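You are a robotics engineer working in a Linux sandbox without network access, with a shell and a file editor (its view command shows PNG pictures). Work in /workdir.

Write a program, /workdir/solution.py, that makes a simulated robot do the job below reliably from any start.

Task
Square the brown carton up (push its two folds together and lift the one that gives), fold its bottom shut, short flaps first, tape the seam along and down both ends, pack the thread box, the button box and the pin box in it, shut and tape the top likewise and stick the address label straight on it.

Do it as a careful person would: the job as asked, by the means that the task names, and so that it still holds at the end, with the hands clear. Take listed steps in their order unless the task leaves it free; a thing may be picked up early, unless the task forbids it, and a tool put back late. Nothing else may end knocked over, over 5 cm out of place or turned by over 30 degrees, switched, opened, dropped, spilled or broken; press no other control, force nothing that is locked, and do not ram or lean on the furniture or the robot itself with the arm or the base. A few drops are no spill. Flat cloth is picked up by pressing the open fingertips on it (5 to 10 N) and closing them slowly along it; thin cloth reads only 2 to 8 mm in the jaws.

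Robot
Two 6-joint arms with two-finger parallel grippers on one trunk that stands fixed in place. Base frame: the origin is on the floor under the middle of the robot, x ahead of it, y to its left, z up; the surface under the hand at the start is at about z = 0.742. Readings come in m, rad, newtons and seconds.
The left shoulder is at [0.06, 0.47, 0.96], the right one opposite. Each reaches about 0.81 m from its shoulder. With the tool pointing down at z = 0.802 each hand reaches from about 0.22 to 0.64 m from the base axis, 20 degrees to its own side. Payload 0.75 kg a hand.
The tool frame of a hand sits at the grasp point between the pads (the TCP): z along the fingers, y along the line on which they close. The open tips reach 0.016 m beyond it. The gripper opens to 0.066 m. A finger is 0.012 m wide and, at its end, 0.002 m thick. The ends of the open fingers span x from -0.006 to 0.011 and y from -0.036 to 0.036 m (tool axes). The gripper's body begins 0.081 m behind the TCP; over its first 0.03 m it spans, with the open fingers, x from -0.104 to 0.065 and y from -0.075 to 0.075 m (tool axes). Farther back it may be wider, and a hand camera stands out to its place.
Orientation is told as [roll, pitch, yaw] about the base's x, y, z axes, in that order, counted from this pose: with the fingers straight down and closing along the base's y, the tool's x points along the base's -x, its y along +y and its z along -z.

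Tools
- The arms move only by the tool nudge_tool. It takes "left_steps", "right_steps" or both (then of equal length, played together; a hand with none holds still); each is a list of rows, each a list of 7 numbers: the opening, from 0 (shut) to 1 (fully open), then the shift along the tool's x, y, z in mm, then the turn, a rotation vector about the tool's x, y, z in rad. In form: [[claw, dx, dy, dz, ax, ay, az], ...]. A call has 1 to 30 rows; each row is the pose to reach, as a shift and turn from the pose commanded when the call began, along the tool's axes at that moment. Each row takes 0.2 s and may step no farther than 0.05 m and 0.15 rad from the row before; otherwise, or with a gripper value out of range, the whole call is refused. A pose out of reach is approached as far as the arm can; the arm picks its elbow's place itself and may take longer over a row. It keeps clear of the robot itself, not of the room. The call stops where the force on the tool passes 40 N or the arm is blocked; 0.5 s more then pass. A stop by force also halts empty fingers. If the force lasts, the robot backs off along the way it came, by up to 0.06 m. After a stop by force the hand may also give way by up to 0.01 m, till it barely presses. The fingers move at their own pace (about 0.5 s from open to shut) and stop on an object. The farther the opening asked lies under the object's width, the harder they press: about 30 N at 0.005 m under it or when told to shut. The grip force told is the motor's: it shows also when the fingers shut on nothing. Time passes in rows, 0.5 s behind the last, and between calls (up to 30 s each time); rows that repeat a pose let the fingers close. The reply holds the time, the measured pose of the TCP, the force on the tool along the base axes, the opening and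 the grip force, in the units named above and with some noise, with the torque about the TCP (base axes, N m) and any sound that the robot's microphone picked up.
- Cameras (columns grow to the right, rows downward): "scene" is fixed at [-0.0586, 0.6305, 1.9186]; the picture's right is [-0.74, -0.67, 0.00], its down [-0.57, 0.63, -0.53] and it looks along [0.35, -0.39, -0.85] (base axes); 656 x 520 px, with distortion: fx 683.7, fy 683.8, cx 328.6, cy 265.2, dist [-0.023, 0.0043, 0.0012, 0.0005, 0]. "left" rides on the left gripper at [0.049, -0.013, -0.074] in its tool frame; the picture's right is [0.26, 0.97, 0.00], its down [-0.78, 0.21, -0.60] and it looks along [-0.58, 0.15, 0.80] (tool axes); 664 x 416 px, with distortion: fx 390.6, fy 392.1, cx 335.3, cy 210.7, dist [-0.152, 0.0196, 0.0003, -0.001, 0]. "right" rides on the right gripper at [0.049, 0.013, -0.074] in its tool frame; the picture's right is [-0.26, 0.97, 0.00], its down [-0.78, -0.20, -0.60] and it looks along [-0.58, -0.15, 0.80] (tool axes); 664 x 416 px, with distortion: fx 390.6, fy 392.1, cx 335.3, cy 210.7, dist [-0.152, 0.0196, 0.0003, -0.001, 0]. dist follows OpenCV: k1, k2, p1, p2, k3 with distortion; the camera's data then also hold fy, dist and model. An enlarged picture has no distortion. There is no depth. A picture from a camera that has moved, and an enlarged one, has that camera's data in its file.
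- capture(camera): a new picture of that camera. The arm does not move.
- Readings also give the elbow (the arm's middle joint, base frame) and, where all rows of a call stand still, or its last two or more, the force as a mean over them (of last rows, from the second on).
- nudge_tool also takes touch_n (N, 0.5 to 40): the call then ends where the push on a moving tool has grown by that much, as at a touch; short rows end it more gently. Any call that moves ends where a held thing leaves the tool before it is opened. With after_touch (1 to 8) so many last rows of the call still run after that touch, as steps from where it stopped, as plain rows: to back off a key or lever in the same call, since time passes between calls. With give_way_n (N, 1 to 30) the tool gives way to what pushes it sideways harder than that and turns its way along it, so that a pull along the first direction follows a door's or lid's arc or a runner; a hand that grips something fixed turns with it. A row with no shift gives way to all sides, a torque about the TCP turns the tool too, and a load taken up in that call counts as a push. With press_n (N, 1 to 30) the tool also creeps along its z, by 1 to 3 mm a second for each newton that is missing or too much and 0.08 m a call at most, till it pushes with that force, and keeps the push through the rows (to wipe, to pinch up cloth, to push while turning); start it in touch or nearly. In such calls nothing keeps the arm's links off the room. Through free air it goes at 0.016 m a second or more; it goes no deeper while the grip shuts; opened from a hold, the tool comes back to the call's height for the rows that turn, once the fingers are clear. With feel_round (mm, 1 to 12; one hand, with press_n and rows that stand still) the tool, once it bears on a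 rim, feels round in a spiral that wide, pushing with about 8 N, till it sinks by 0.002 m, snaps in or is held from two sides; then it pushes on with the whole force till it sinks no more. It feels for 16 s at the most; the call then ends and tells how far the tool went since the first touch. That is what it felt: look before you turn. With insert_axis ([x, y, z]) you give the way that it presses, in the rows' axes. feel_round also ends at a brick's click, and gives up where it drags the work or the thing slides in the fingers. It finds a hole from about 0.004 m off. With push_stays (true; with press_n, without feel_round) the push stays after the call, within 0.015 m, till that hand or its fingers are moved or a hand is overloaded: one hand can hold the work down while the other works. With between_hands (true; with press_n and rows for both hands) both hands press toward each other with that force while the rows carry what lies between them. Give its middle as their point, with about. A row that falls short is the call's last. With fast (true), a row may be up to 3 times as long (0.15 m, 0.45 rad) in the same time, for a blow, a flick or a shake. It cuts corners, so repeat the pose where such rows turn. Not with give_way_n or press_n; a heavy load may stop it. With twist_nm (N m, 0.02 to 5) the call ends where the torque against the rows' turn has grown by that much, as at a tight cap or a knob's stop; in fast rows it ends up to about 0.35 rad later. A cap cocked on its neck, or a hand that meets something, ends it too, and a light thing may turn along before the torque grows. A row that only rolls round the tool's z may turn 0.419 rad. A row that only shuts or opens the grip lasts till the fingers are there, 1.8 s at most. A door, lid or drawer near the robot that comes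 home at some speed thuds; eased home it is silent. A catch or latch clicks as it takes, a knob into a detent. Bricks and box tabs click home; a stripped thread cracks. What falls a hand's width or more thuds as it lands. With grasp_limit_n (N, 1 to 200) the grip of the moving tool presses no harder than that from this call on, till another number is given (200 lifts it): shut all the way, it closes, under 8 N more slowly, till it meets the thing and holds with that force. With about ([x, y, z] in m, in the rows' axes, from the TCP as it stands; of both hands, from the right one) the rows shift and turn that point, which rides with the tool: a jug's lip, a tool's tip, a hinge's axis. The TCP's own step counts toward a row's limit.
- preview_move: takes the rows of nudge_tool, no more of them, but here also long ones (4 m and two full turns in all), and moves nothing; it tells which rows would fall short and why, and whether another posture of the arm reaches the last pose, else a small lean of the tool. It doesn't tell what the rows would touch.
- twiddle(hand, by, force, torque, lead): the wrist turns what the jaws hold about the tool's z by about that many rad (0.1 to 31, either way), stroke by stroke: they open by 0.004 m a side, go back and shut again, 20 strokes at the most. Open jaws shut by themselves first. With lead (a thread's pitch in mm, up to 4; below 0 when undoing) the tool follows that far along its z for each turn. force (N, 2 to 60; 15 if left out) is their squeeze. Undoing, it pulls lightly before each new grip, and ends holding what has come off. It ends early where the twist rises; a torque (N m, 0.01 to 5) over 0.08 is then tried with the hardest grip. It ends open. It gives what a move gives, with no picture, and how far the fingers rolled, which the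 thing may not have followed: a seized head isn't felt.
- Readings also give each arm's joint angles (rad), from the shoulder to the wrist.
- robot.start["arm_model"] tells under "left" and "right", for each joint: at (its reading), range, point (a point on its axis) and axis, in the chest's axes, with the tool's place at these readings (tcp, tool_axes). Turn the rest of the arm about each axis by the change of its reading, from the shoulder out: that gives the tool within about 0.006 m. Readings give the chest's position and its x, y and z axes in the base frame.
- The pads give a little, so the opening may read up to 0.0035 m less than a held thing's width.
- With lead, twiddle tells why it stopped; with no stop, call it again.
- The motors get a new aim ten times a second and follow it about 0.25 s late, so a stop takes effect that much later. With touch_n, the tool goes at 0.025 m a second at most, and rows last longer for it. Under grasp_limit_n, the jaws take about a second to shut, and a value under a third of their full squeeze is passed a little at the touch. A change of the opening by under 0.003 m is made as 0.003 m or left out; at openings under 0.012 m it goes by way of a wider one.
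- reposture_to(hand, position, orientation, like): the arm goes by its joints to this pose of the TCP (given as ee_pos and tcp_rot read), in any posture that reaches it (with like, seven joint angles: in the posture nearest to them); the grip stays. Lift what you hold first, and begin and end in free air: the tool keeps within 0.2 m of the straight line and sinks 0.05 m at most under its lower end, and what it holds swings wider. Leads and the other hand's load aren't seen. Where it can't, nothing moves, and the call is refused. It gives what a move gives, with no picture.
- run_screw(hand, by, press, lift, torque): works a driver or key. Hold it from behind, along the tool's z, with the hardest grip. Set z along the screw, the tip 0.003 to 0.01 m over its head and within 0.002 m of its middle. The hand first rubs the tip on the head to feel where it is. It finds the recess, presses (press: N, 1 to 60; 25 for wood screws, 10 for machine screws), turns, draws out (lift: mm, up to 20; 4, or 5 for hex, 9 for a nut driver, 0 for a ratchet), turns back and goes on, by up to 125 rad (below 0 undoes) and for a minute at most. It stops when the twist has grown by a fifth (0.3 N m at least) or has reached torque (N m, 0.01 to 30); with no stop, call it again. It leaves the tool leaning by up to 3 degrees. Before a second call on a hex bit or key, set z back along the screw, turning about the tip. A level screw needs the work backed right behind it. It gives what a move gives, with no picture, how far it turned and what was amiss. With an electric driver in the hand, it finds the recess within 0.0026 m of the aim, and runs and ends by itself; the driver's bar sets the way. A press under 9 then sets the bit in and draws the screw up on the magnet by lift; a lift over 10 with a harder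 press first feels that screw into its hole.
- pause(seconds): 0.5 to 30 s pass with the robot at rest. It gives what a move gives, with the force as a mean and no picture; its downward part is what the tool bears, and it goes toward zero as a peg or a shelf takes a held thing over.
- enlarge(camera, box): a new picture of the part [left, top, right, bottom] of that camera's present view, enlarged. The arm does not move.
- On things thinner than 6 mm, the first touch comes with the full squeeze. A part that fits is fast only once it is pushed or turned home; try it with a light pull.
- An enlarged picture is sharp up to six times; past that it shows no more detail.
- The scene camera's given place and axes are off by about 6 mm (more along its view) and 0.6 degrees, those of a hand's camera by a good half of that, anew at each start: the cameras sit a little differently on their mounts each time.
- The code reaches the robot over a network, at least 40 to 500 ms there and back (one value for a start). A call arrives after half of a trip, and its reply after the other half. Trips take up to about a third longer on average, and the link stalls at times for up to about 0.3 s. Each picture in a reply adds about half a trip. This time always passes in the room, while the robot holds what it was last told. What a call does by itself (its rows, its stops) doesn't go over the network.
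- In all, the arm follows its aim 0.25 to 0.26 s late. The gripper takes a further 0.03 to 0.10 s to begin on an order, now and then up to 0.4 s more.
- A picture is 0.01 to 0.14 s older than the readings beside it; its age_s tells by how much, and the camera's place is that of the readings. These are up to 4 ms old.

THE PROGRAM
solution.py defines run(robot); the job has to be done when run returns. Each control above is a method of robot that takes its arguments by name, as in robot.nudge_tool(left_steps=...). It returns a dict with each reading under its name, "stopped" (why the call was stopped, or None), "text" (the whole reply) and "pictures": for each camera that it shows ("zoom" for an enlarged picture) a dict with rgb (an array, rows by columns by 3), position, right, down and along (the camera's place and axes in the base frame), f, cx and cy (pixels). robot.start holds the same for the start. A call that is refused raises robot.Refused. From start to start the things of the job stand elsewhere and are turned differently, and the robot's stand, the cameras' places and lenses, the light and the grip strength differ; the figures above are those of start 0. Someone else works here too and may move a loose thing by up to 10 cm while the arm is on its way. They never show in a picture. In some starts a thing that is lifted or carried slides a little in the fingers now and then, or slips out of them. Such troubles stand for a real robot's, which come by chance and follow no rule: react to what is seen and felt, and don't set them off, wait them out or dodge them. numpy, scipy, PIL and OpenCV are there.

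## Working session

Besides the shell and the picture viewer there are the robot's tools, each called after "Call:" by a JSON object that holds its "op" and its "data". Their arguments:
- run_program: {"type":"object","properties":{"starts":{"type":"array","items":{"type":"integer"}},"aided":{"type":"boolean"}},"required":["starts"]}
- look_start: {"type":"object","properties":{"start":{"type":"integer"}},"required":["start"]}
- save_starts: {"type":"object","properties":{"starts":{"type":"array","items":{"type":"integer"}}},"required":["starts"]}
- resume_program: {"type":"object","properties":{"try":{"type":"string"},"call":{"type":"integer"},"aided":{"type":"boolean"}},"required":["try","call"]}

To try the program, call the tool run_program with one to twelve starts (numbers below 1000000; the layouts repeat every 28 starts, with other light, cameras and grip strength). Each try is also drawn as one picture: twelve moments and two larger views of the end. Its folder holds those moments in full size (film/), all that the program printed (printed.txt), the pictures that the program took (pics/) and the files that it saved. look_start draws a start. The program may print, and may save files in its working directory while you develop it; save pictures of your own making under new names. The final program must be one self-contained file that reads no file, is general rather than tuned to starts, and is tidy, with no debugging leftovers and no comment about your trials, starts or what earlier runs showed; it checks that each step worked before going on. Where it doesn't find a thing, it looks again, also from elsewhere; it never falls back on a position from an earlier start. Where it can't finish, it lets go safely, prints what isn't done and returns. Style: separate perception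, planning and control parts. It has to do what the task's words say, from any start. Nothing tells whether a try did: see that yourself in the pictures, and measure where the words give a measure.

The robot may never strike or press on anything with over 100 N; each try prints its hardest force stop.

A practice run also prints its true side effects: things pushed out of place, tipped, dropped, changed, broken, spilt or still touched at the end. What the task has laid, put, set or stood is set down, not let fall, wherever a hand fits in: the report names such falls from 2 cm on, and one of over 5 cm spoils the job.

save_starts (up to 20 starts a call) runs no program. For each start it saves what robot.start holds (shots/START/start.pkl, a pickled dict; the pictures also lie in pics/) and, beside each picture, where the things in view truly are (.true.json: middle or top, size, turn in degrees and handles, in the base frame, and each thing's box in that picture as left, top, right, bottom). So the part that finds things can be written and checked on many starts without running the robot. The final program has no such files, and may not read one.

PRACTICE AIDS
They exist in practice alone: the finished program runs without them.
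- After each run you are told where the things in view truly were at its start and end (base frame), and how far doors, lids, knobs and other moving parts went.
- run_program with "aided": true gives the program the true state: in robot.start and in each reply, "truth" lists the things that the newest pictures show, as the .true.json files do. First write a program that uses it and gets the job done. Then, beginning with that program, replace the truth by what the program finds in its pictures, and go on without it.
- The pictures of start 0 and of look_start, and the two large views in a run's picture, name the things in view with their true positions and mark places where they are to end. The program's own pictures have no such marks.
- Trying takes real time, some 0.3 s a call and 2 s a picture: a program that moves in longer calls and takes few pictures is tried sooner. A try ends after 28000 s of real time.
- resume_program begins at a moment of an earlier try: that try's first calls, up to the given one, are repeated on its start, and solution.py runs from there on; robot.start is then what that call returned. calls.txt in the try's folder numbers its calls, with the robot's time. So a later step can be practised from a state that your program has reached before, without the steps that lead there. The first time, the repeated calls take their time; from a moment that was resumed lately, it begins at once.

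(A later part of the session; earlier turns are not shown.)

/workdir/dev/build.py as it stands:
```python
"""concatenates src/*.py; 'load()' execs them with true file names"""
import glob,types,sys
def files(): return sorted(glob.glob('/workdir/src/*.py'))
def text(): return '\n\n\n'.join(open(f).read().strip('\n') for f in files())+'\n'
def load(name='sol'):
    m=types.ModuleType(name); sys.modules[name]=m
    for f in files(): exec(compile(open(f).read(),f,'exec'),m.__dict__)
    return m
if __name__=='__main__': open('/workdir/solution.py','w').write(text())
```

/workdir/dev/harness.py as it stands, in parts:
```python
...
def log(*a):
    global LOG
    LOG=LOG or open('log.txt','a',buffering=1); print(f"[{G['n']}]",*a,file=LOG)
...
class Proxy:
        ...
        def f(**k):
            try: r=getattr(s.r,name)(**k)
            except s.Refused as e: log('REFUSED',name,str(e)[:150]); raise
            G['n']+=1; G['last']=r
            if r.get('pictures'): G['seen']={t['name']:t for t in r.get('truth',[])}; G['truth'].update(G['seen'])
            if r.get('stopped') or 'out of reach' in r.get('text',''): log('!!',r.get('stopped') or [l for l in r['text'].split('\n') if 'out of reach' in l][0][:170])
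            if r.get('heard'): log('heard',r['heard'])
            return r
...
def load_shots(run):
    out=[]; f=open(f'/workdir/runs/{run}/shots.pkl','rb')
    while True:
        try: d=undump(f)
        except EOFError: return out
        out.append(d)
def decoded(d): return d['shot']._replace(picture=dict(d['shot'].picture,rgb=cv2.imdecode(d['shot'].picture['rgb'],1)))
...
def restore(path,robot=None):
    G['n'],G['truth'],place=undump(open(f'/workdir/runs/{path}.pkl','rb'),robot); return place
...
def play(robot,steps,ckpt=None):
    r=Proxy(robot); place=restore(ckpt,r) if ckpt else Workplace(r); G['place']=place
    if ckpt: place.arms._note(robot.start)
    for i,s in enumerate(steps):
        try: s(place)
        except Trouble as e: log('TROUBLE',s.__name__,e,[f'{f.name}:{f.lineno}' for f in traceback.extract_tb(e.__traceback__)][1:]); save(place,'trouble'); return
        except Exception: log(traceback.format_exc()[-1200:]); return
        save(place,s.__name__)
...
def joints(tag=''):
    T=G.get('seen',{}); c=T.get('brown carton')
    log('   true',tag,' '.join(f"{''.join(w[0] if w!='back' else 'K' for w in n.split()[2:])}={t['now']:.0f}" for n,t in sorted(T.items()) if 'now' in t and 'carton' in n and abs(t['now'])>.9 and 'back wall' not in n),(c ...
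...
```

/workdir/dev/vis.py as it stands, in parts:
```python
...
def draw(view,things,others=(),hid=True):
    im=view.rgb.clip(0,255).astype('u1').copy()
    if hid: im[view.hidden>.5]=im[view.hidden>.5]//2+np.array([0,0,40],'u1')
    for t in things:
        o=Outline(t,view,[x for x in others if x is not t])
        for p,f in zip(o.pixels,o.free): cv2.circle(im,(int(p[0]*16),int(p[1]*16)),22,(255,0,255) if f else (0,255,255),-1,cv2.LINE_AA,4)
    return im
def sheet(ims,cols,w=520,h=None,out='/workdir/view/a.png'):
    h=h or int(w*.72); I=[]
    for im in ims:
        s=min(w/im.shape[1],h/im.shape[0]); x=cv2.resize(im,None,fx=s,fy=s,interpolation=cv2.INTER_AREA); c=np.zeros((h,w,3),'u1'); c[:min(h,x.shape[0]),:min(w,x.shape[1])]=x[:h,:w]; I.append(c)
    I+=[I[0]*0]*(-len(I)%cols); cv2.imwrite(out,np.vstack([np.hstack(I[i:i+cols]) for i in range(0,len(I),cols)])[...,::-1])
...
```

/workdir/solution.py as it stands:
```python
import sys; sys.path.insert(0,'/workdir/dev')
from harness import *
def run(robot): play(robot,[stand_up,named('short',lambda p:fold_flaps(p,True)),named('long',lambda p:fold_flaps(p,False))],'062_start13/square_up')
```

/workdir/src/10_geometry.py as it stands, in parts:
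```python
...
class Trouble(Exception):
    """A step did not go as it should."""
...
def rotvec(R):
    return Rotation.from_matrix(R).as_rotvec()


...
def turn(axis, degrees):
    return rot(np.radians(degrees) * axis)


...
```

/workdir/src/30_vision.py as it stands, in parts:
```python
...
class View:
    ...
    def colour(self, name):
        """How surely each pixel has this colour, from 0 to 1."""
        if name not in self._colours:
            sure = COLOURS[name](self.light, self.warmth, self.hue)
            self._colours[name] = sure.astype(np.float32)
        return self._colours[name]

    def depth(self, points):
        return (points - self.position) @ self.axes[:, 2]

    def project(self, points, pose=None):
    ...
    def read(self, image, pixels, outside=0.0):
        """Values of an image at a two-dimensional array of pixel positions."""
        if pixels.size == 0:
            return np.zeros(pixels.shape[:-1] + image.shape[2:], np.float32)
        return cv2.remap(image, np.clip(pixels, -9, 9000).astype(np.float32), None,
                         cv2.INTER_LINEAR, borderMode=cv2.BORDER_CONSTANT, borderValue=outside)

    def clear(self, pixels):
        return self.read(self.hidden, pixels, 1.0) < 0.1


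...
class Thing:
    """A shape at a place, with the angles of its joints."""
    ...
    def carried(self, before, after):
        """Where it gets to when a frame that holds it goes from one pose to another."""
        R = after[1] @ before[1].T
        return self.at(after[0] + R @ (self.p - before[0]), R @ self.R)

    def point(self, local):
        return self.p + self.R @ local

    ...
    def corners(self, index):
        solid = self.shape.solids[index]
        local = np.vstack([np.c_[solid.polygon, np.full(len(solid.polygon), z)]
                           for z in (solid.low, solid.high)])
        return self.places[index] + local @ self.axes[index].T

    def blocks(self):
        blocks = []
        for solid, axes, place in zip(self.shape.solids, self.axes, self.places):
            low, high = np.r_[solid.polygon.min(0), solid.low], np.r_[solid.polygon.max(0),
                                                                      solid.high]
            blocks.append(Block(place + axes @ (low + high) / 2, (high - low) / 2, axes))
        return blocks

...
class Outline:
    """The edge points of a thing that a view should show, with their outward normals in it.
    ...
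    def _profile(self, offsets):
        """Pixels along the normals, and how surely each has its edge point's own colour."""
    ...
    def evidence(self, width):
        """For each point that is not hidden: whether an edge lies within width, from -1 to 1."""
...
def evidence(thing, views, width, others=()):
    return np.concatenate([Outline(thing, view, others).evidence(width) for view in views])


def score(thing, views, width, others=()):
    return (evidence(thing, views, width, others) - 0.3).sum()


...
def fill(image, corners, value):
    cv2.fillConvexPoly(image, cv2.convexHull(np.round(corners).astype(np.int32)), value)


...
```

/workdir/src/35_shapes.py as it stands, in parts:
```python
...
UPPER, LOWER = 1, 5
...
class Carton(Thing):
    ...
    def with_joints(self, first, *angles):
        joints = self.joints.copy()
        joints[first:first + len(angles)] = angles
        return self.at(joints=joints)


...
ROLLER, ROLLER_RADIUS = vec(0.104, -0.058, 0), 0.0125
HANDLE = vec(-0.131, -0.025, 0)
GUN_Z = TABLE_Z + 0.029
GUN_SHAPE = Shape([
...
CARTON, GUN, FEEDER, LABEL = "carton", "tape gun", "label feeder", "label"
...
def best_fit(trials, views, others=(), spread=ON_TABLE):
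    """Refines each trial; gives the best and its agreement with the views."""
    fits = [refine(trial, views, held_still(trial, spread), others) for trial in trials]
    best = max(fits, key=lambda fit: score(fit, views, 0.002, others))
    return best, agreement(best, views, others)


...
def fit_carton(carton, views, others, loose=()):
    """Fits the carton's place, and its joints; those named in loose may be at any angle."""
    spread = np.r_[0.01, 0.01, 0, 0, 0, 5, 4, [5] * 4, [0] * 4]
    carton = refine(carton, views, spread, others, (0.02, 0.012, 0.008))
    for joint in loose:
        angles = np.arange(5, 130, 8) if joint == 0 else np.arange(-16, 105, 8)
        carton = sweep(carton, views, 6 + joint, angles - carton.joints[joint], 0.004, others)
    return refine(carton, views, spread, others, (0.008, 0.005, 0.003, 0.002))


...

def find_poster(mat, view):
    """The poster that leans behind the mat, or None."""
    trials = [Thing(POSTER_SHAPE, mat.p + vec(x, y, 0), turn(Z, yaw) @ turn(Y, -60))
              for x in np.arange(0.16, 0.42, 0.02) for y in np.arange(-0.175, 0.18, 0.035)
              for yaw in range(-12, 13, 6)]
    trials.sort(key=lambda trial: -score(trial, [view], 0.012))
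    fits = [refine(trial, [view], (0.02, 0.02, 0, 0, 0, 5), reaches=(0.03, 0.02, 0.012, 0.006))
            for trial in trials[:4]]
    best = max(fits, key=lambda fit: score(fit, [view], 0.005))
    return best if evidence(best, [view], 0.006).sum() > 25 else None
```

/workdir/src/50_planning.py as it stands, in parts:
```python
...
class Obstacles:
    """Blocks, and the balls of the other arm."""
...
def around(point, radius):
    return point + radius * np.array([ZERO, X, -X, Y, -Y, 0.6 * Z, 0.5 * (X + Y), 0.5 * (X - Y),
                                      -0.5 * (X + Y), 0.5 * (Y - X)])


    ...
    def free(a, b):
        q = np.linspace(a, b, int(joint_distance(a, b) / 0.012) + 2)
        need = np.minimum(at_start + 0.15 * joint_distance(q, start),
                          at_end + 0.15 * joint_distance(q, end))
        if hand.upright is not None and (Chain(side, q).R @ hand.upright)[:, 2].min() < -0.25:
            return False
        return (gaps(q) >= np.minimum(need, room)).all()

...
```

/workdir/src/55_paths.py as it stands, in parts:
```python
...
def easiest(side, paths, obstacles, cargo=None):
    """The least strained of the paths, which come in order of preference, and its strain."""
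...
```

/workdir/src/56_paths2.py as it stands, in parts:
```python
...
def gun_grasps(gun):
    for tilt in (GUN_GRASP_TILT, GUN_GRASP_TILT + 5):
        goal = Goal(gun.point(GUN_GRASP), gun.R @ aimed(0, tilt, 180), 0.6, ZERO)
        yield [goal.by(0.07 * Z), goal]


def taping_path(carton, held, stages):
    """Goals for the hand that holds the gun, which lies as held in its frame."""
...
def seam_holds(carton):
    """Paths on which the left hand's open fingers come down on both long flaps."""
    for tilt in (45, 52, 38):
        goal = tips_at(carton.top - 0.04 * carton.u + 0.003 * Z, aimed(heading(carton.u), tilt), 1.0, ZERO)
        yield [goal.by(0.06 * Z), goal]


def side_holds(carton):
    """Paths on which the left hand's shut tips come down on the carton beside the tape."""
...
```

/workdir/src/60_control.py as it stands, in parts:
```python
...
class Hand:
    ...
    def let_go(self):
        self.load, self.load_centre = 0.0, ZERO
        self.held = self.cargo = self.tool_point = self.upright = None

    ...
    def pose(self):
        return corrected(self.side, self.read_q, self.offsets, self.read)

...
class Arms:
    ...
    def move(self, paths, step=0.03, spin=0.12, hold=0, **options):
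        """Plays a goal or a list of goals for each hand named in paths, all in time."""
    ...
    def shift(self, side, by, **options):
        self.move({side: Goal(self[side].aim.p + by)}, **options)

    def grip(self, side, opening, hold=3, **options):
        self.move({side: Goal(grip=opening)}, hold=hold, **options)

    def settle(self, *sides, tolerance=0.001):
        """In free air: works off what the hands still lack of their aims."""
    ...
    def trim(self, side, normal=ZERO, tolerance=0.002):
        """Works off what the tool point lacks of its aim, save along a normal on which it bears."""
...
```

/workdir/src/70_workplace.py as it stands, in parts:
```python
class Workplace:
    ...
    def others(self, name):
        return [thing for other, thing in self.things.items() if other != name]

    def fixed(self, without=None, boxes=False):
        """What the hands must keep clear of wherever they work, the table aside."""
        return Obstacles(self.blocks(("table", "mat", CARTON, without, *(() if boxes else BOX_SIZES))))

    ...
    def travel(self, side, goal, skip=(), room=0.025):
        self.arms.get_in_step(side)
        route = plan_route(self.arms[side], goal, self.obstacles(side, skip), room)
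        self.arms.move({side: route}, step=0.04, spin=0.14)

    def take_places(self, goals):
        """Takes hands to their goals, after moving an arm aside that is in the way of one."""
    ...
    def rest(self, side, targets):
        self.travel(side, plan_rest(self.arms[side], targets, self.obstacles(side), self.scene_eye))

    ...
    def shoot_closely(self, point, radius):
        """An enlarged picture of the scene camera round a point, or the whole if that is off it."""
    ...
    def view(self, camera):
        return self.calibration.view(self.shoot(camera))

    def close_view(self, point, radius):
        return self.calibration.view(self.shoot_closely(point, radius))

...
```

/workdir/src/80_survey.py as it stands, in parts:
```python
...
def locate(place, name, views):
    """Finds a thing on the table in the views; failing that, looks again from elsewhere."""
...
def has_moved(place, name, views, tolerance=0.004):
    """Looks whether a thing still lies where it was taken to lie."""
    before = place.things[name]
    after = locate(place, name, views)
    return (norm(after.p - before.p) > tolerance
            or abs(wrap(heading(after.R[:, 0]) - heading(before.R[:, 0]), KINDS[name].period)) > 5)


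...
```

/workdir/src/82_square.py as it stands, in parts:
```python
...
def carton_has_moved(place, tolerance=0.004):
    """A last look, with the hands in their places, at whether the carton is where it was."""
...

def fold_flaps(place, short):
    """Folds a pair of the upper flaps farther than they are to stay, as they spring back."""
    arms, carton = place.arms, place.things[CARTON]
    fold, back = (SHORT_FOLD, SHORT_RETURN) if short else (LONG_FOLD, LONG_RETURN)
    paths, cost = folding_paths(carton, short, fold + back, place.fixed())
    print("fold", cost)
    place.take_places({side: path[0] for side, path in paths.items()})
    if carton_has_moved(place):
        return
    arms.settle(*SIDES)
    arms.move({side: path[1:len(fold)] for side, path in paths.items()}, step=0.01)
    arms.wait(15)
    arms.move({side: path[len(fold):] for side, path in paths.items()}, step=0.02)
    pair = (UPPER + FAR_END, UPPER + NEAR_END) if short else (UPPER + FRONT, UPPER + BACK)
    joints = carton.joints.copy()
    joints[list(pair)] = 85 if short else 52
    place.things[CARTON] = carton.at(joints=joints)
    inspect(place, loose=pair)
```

```bash
cd /workdir && cat > /tmp/t2.py <<'E'
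import sys; sys.path.insert(0,'/workdir/dev')
from harness import *
from vis import draw,sheet
place=restore('063_start13/long'); S=load_shots('063_start13')
V=[place.calibration.view(decoded(d)) for d in S[-3:]]
c=place.things[CARTON]; o=place.others(CARTON)
for j in (1,3):
    print(j,[(a,round(float(score(c.with_joints(j,a),V,.004,o)),0)) for a in range(-16,105,8)])
c2=c.with_joints(3,52)
sheet([draw(v,[c],o) for v in V]+[draw(v,[c2],o) for v in V],3,w=560)
E
python3 /tmp/t2.py
```

```text
1 [(-16, 185.0), (-8, 187.0), (0, 188.0), (8, 192.0), (16, 192.0), (24, 221.0), (32, 240.0), (40, 237.0), (48, 266.0), (56, 271.0), (64, 255.0), (72, 240.0), (80, 216.0), (88, 221.0), (96, 233.0), (104, 225.0)]
3 [(-16, 189.0), (-8, 190.0), (0, 230.0), (8, 220.0), (16, 227.0), (24, 227.0), (32, 222.0), (40, 229.0), (48, 254.0), (56, 268.0), (64, 260.0), (72, 250.0), (80, 255.0), (88, 258.0), (96, 274.0), (104, 270.0)]
```

View /workdir/view/a.png

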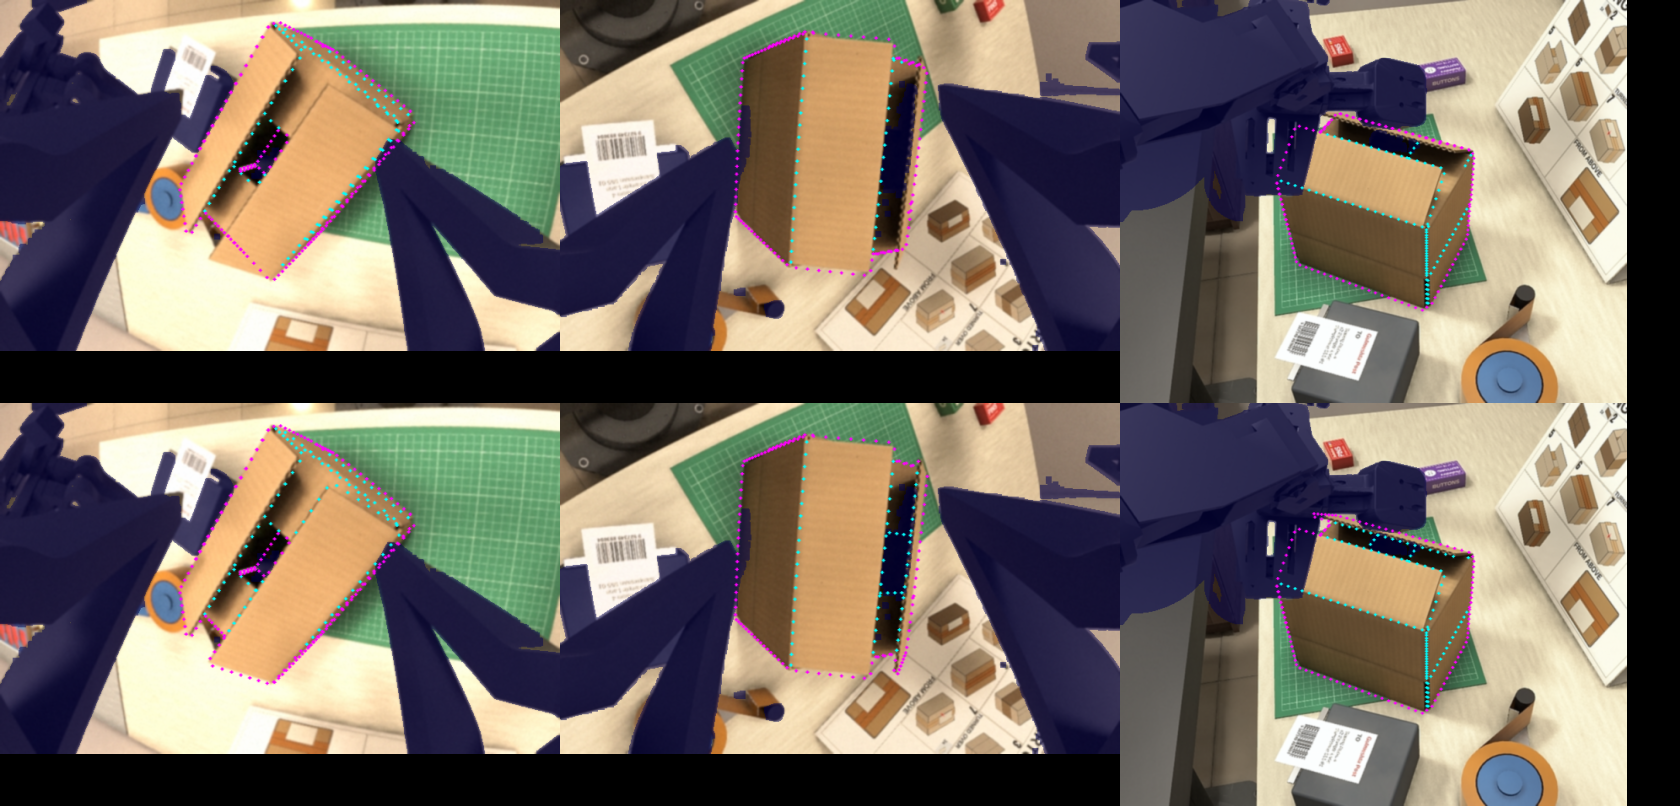

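```bash
cd /workdir && cat > /tmp/t3.py <<'E'
import sys; sys.path.insert(0,'/workdir/dev')
from harness import *
place=restore('063_start13/long'); S=load_shots('063_start13')
V=[place.calibration.view(decoded(d)) for d in S[-3:]]
c=place.things[CARTON]; o=place.others(CARTON)
def parts(t,v,w):
    O=Outline(t,v,o); e=O.evidence(w); pixels,_=O._profile(np.maximum(w*O.scale,2.0)[:,None]*vec(-1,1)); f=O.free[v.clear(pixels).all(1)]
    return f.sum(),e[f].sum(),(~f).sum(),e[~f].sum()
def region(t,v):
    m=np.zeros(v.light.shape,np.uint8)
    for i in range(12):
        P=t.corners(i); P=np.linspace(P,np.roll(P,1,0),8).reshape(-1,3); fill(m,v.project(P),1)
    s=(v.depth(t.centre)/v.focal[0]/.01)**2
    return ((v.colour('card')-.5)*(1-v.hidden)*m).sum()*s
for a in (0,24,40,52,64,80,90,96):
    t=c.with_joints(3,a); print(a,np.sum([parts(t,v,.004) for v in V],0).round(),[round(float(region(t,v)),1) for v in V])
E
python3 /tmp/t3.py
```

```text
0 [382. 252. 237. 163.] [153.9, 62.1, 185.7]
24 [365. 246. 242. 162.] [163.5, 72.2, 195.2]
40 [345. 247. 249. 160.] [171.5, 89.2, 201.8]
52 [348. 283. 224. 158.] [176.6, 101.5, 206.4]
64 [341. 266. 231. 166.] [176.5, 101.0, 205.8]
80 [336. 265. 213. 155.] [174.6, 102.5, 206.1]
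90 [336. 266. 209. 157.] [173.3, 103.2, 206.6]
96 [385. 295. 212. 157.] [172.6, 103.2, 206.6]
```

```bash
cd /workdir && python3 - <<'E'
p='src/82_square.py'; s=open(p).read()
a=s.index('def fold_flaps'); fold=s[a:]; s=s[:a].rstrip()+'\n'
open(p,'w').write(s)
open('src/84_close.py','w').write(fold+'''

def note_gun(hand, gun):
    hand.hold(gun, GUN_BALLS)
    hand.load, hand.load_centre = GUN_MASS, hand.held.p
    hand.tool_point, hand.upright = hand.held.point(ROLLER), hand.held.R[:, 2]


def measure_gun(place, views):
    """Finds how the gun lies in the right hand; tells whether it is there at all."""
    hand = place.arms[RIGHT]
    if abs(hand.opening - HANDLE_WIDTH) > 0.006:
        return False
    expected = hand.held.carried(HOME, hand.pose)
    gun, fit = fit_held_gun(expected, hand.pose, views, list(place.things.values()))
    print("gun", round(float(fit), 2), (expected.R.T @ (gun.point(ROLLER) - expected.point(ROLLER)) * 1000).round(), np.degrees(rotvec(expected.R.T @ gun.R)).round())
    if fit > 0.3:
        note_gun(hand, gun)
    return fit > 0.3


def take_gun(place):
    """Grips the gun by its handle; lifted, it swings down until it bears on the palm."""
    arms, hand = place.arms, place.arms[RIGHT]
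    above, goal = easiest(RIGHT, gun_grasps(place.things[GUN]),
                          Obstacles(place.blocks(("table", "mat", GUN))))[0]
    place.take_places({RIGHT: above})
    if has_moved(place, GUN, [place.view(RIGHT), place.close_view(goal.p, 0.22)], 0.002):
        return
    arms.move({RIGHT: goal.by(0.025 * Z)})
    arms.settle(RIGHT)
    arms.move({RIGHT: goal}, step=0.01)
    arms.grip(RIGHT, 0.0, hold=4, grasp_limit_n=200)
    if abs(hand.opening - HANDLE_WIDTH) > 0.006:
        raise Trouble("the fingers missed the handle of the gun")
    place.gun_grasp = goal
    del place.things[GUN]
    hand.load, hand.load_centre = GUN_MASS, vec(0.05, 0, 0.03)
    arms.shift(RIGHT, 0.15 * Z, step=0.005)
    note_gun(hand, HANGING_GUN.carried(HOME, hand.pose))


def put_gun(place):
    """Lays the gun down where it was taken from; it swings back as its roller meets the table."""
    arms, hand, goal = place.arms, place.arms[RIGHT], place.gun_grasp._replace(grip=0.0)
    place.travel(RIGHT, goal.by(0.15 * Z))
    hand.tool_point = None
    arms.move({RIGHT: goal.by(0.11 * Z)}, step=0.01)
    arms.move({RIGHT: goal}, step=0.005)
    hand.let_go()
    arms.grip(RIGHT, 0.6)
    arms.shift(RIGHT, 0.08 * Z)
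    place.things[GUN] = place.gun_home
    locate(place, GUN, [place.view(RIGHT), place.close_view(goal.p, 0.22)])


def bear_down(place, path, force):
    """Brings the left hand down along a path to the top of the carton, and keeps it pressed."""
    arms, goal = place.arms, path[-1]
    arms.settle(LEFT)
    arms.move({LEFT: [goal.by(0.025 * Z), goal.by(push=-5 * Z), goal.by(push=-force * Z)]}, step=0.01)
    print("bear", (arms[LEFT].pose[0] - goal.p).round(4))
    if abs(arms[LEFT].pose[0][2] - goal.p[2]) > 0.008:
        raise Trouble("the left hand did not come to rest on the shut flaps")


def lift_off(place, side, height=0.06):
    aim = place.arms[side].aim
    place.arms.move({side: [aim.by(push=ZERO), aim.by(height * Z, push=ZERO)]})


def roll(place, stages, hold=0):
    """Takes the gun through stages of the taping; gives the sounds that it made."""
    arms, heard = place.arms, len(place.arms.sounds)
    arms.move({RIGHT: taping_path(place.things[CARTON], arms[RIGHT].held, stages)},
              step=0.006, spin=0.05, hold=hold)
    return arms.sounds[heard:]


def tape_seam(place):
    """Rolls tape up one end, along the seam and down the other end, and cuts it off there."""
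    arms, hand, carton = place.arms, place.arms[RIGHT], place.things[CARTON]
    hold = easiest(LEFT, seam_holds(carton), place.fixed())[0]
    place.take_places({LEFT: hold[0], RIGHT: taping_path(carton, hand.held, TAPE_NEAR)[0]})
    if carton_has_moved(place):
        return
    bear_down(place, hold, 16)
    place.things[CARTON] = carton = place.things[CARTON].with_joints(UPPER, 90, 90, 90, 90)
    roll(place, TAPE_NEAR[:1])
    if not measure_gun(place, [place.view(LEFT), place.close_view(hand.point() + 0.07 * Z, 0.2)]):
        raise Trouble("the gun is not in the hand as it should be")
    roll(place, TAPE_NEAR[1:])
    arms.trim(RIGHT)
    roll(place, TAPE_UP, hold=2)
    roll(place, TAPE_OVER)
    arms.trim(RIGHT)
    roll(place, TAPE_ON)
    lift_off(place, LEFT)
    hold = easiest(LEFT, side_holds(carton), place.fixed())[0]
    place.travel(LEFT, hold[0])
    bear_down(place, hold, 16)
    roll(place, TAPE_ALONG)
    roll(place, TAPE_DOWN)
    roll(place, TAPE_CUT)
    roll(place, TAPE_AWAY[:2])
    lift_off(place, LEFT)
    place.rest(LEFT, around(carton.top, 0.15))
    roll(place, TAPE_AWAY[2:])
''')
s=open('src/84_close.py').read().replace("""    place.gun_grasp = goal
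    del place.things[GUN]
""","""    place.gun_grasp, place.gun_home = goal, place.things.pop(GUN)
""")
open('src/84_close.py','w').write(s)
p='src/35_shapes.py'; s=open(p).read()
s=s.replace("HANDLE = vec(-0.131, -0.025, 0)\n","HANDLE_WIDTH, GUN_MASS = 0.02, 0.45\n")
s=s.replace("np.arange(5, 130, 8) if joint == 0 else np.arange(-16, 105, 8)","np.arange(5, 130, 8) if joint == 0 else np.arange(-14, 91 if joint % 2 else 107, 8)")
s=s.replace('''def find_poster''','''def fit_held_gun(gun, hand_pose, views, others):
    """The gun as it hangs in the fingers, about whose closing line it may have swung."""
    p, R = hand_pose
    trials = [gun.carried((p, LEVEL), (p, turn(R[:, 1], swing))) for swing in (0, -8, 8, -18, 18)]
    return best_fit(trials, views, others, (0.006, 0.006, 0.006, 4, 4, 4))


def find_poster''')
open(p,'w').write(s)
p='dev/harness.py'; s=open(p).read()
s+='''
def true_gun():
    t=G.get('seen',{}).get('blue tape gun'); return t
_roll=sol.roll
def roll(place,stages,hold=0):
    r=_roll(place,stages,hold); c=place.things[CARTON]; H=place.arms[RIGHT]
    log('  roll',stages[-1],'at',(c.R.T@(H.point()-c.top)*1000).round(),'F',(c.R.T@H.force).round(),'g',round(H.opening*1000,1))
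    if G.get('spy'): place.shoot_closely(c.top,.2); spy(place)
    return r
sol.roll=roll
def spy(place):
    T=G['seen']; c=place.things[CARTON]; joints()
    log('     ',[(k,(c.R.T@(vec(*x['centre'])-c.top)*1000).round(),x.get('size'),x.get('yaw'),x.get('tilt')) for k,x in T.items() if 'tape' in k])
'''
open(p,'w').write(s)
E
grep -n "def gun_pose" -A8 dev/*.py | head -20
cat > solution.py <<'E'
import sys; sys.path.insert(0,'/workdir/dev')
from harness import *
G['spy']=1
def gun(p):
    p.things[CARTON]=p.things[CARTON].with_joints(3,52)
    while p.arms[RIGHT].held is None: take_gun(p)
def run(robot): play(robot,[gun,tape_seam,put_gun],'063_start13/long')
E
```

```text
dev/lib.py:179:def gun_pose(t,R):
dev/lib.py-180-    """pose of the gun from its truth, R: first guess"""
dev/lib.py-181-    from scipy.optimize import least_squares
dev/lib.py-182-    c=A(t['centre']); h=A(t['handles'][0])-c
dev/lib.py-183-    def f(x):
dev/lib.py-184-        Q=rv(x)@R; g=Q[:,0]
dev/lib.py-185-        return np.r_[(Q@[-.094,-.0175,0]-h)/.001,(Q[2,2]-np.cos(np.radians(t['tilt'])))/.01,g@Rz(t['yaw'])[:,1]/.01,x/.5]
dev/lib.py-186-    Q=rv(least_squares(f,np.zeros(3)).x)@R; return c+Q@ROLLER,Q
dev/lib.py-187-
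```

Call:
{"op": "resume_program", "data": {"try": "063_start13", "call": 256, "aided": true}}

```text
start 13: the program ran to its end; ended at 727 s after 46 calls; force stops 0; side effects: pc carton back bottom is still touched; pc gun is still touched; picture: runs/064_start13/film.png
truly, at the start (base frame, m): brown carton middle [0.397, 0.148, 0.744], turned 2.0 degrees; thread box middle [0.38, 0.367, 0.757], turned -45.0 degrees; brown carton inside top [0.398, 0.106, 0.815], turned 2.0 degrees; button box middle [0.61, 0.355, 0.756], turned -111.0 degrees; pin box middle [0.405, 0.516, 0.753], turned 100.0 degrees; address label middle [0.338, -0.191, 0.815], turned -117.0 degrees; brown carton left bottom flap middle [0.369, 0.067, 0.75], turned to 0.0 degrees (shut 90.0, open 0.0); brown carton front bottom flap middle [0.399, 0.064, 0.744], turned to 0.0 degrees (shut 90.0, open 0.0); brown carton left wall middle [0.367, 0.147, 0.75], turned to 2.0 degrees (shut 90.0, open 0.0); label feeder middle [0.368, -0.206, 0.777], turned -117.0 degrees; brown carton left top flap middle [0.364, 0.227, 0.75], turned to 0.0 degrees (shut 90.0, open 0.0); brown carton front top flap middle [0.394, 0.232, 0.744], turned to 0.0 degrees (shut 90.0, open 0.0); brown carton back top flap middle [0.534, 0.236, 0.753], turned to 0.0 degrees (shut 90.0, open 0.0); brown carton back bottom flap middle [0.539, 0.068, 0.753], turned to 0.0 degrees (shut 90.0, open 0.0); brown carton back wall middle [0.536, 0.152, 0.753], turned to 178.0 degrees (shut 90.0, open 0.0); brown carton right bottom flap middle [0.569, 0.073, 0.746], turned to -0.0 degrees (shut 90.0, open 0.0)
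truly, at the end (base frame, m): brown carton middle [0.311, -0.006, 0.861], turned -34.0 degrees; thread box middle [0.32, 0.381, 0.757], turned 14.0 degrees; brown carton inside top [0.351, 0.054, 0.903], turned -34.0 degrees; button box middle [0.595, 0.389, 0.756], turned -171.0 degrees; pin box middle [0.405, 0.516, 0.753], turned 100.0 degrees; address label middle [0.338, -0.191, 0.815], turned -117.0 degrees; brown carton right bottom flap middle [0.41, 0.017, 0.905], turned to 90.0 degrees (shut 90.0, open 0.0); brown carton right wall middle [0.439, -0.004, 0.861], turned to 87.2 degrees (shut 90.0, open 0.0); brown carton back bottom flap middle [0.377, 0.081, 0.909], turned to 90.3 degrees (shut 90.0, open 0.0); blue tape gun middle [0.293, 0.092, 1.035], turned -29.0 degrees; brown carton back wall middle [0.396, 0.11, 0.861], turned to 92.8 degrees (shut 90.0, open 0.0); brown carton front bottom flap middle [0.325, 0.014, 0.936], turned to 42.4 degrees (shut 90.0, open 0.0); brown carton right top flap middle [0.439, -0.004, 0.781], turned to 0.0 degrees (shut 90.0, open 0.0); brown carton left bottom flap middle [0.298, 0.088, 0.905], turned to 90.1 degrees (shut 90.0, open 0.0); brown carton left wall middle [0.269, 0.109, 0.861], turned to 87.2 degrees (shut 90.0, open 0.0); brown carton front top flap middle [0.312, -0.005, 0.777], turned to 0.8 degrees (shut 90.0, open 0.0)
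truly, parts that move: brown carton left bottom flap turns from 90 (shut) to 0 (open) degrees: 0 at the start, 0 to 144.2 on the way, 90.1 at the end; brown carton front bottom flap turns from 90 (shut) to 0 (open) degrees: 0 at the start, 0 to 90.3 on the way, 42.4 at the end; brown carton left wall turns from 90 (shut) to 0 (open) degrees: 2 at the start, 2 to 91.3 on the way, 87.2 at the end; brown carton left top flap turns from 90 (shut) to 0 (open) degrees: 0 at the start, 0 to 0 on the way, -0 at the end; brown carton front top flap turns from 90 (shut) to 0 (open) degrees: 0 at the start, 0 to 2 on the way, 0.8 at the end; brown carton back top flap turns from 90 (shut) to 0 (open) degrees: 0 at the start, -0.6 to 2.6 on the way, 2.2 at the end; brown carton back bottom flap turns from 90 (shut) to 0 (open) degrees: 0 at the start, 0 to 90.3 on the way, 90.3 at the end; brown carton back wall turns from 90 (shut) to 0 (open) degrees: 178 at the start, 88.7 to 178 on the way, 92.8 at the end
```

```bash
cd /workdir && dev/L
```

```text
== 064_start13
[259] recognise tape gun [ 0.535 -0.265  0.769] 93 [0.56]
[266] CKPT gun t=652 real=116
[272] track [ 0.428 -0.008  0.861] -34 [89. 50. 86. 51. 85.] 0.81
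[272]    true (array([ 0.425, -0.007,  0.861]), -34.0) Kbf=52 fbf=53 ftf=2 lbf=88 rbf=88 rw=88 ([0.383, -0.065, 0.861], -34.0, 90)
[276] bear [ 0.003  -0.0003  0.003 ]
[277]   roll (0.16, 0.03, 80, 0, 0) at [159.  -2.  35.] F [-1. -5. -3.] g 21.8
[278]    true  Kbf=90 fbf=90 lbf=90 lw=88 rbf=90 rw=88 ([0.384, -0.063, 0.861], -34.0, 90)
[278]       [('blue tape gun', array([182.,   5., 172.]), [0.307, 0.125, 0.058], -12.0, 94)]
[280] gun 0.53 [  7.  -3. -12.] [-1.  4. -1.]
[281]   roll (0.13, -0.05, 88, 0, 0) at [130.  -1. -55.] F [10. 25.  1.] g 21.8
[282]    true  Kbf=90 fbf=90 lbf=90 lw=88 rbf=90 rw=88 ([0.384, -0.063, 0.861], -34.0, 90)
[282]       [('blue tape gun', array([174.,   2.,  84.]), [0.307, 0.125, 0.058], -40.0, 90)]
[286]   roll (0.116, -0.002, 88, -7, 0) at [99.  6. -0.] F [ -2. -20. -12.] g 22.6
[287]    true  Kbf=90 fbf=90 lbf=90 lw=88 rbf=90 rw=88 ([0.384, -0.063, 0.861], -34.0, 90)
[287]       [('blue tape gun', array([147.,   9., 140.]), [0.307, 0.125, 0.058], -31.0, 90)]
[288] heard rip
[288]   roll (0.112, 0.022, 86, -1, 0) at [102.   2.  26.] F [ -6. -20. -14.] g 21.8
[289]    true  Kbf=90 fbf=90 lbf=90 lw=88 rbf=90 rw=88 ([0.384, -0.063, 0.861], -34.0, 90)
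[289]       [('blue tape gun', array([142.,   5., 165.]), [0.307, 0.125, 0.058], -27.0, 91)]
[292] heard rip
[292]   roll (0.02, 0.014, 80, 0, -12) at [ 90. -16.  -7.] F [12. 24.  3.] g 23.2
[293]    true  Kbf=90 fbf=90 lbf=90 lw=88 rbf=90 rw=88 ([0.384, -0.063, 0.861], -34.0, 90)
[293]       [('blue tape gun', array([107.,  -3., 140.]), [0.307, 0.125, 0.058], -41.0, 88)]
[294] heard rip
[299] bear [-0.0009 -0.0025 -0.0027]
[300] heard rip
[301]   roll (-0.088, 0.015, 32, 0, -3) at [-80.   1.  12.] F [  8. -10.  -3.] g 22.1
[302]    true  Kbf=90 Ktf=2 fbf=42 lbf=90 lw=87 rbf=90 rw=87 ([0.311, -0.006, 0.861], -34.0, 90)
[302]       [('blue tape gun', array([-168.,    7.,  126.]), [0.307, 0.125, 0.058], -29.0, 93)]
[302] TROUBLE tape_seam the right hand cannot reach [0.228 0.136 1.056] ['tape_seam:120', 'roll:90', 'roll:92', 'move:143', 'commands:62']
[302] CKPT trouble t=0 real=210
```

```bash
cd /workdir && cat >> dev/harness.py <<'E'
def gun_truth(t,R):
    c=vec(*t['centre']); h=vec(*t['handles'][0])-c
    def f(x):
        Q=rot(x)@R; g=Q[:,0]
        return np.r_[(Q@[-.094,-.0175,0]-h)/.001,(Q[2,2]-np.cos(np.radians(t['tilt'])))/.01,g@turn(Z,t['yaw'])[:,1]/.01,x/.5]
    Q=rot(least_squares(f,np.zeros(3)).x)@R; return Thing(GUN_SHAPE,c+Q@vec(.037,.0075,0),Q)
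E
cat > /tmp/t4.py <<'E'
import sys; sys.path.insert(0,'/workdir/dev')
from harness import *
from vis import draw,sheet
place=restore('064_start13/trouble'); S=load_shots('064_start13')
H=place.arms[RIGHT]; c=place.things[CARTON]; o=list(place.things.values()); ims=[]
for d in S:
    if d['n']<278: continue
    g=H.held.carried(HOME,d['hands'][RIGHT]); t=gun_truth(d['truth']['blue tape gun'],g.R)
    print(d['n'],d['shot'].camera,'est',(c.R.T@(g.point(ROLLER)-c.top)*1000).round(),'true',(c.R.T@(t.point(ROLLER)-c.top)*1000).round(),'rot',np.degrees(rotvec(g.R.T@t.R)).round(1),'handle',(g.R.T@(t.point(GUN_GRASP)-g.point(GUN_GRASP))*1000).round())
    if d['n'] in(279,280,282,287,289,293): ims.append(draw(place.calibration.view(decoded(d)),[g],o))
sheet(ims,3,w=600,h=480)
E
python3 /tmp/t4.py
```

```text
278 scene est [157.  11.  27.] true [156.  15.  25.] rot [0.3 0.2 0.6] handle [ 2. -3. -4.]
279 left est [157.  11.  27.] true [156.  15.  25.] rot [0.3 0.2 0.6] handle [ 2. -3. -4.]
280 scene est [157.  11.  27.] true [156.  15.  25.] rot [0.3 0.2 0.6] handle [ 2. -3. -4.]
282 scene est [130.  -1. -55.] true [129.   3. -59.] rot [0.4 0.2 0.4] handle [ 4. -3. -3.]
287 scene est [99.  6. -0.] true [113.   8.  -6.] rot [-0.5 -0.   5.3] handle [ 4. -4. -2.]
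289 scene est [102.   2.  26.] true [103.   8.  20.] rot [1.1 0.6 1.4] handle [ 5. -4. -3.]
293 scene est [ 90. -16.  -7.] true [112.  -9. -10.] rot [0.8 1.4 7.2] handle [ 5. -4. -3.]
302 scene est [-80.   1.  12.] true [-69.  19.  13.] rot [0.7 5.3 3.1] handle [ 7. -4.  1.]
```

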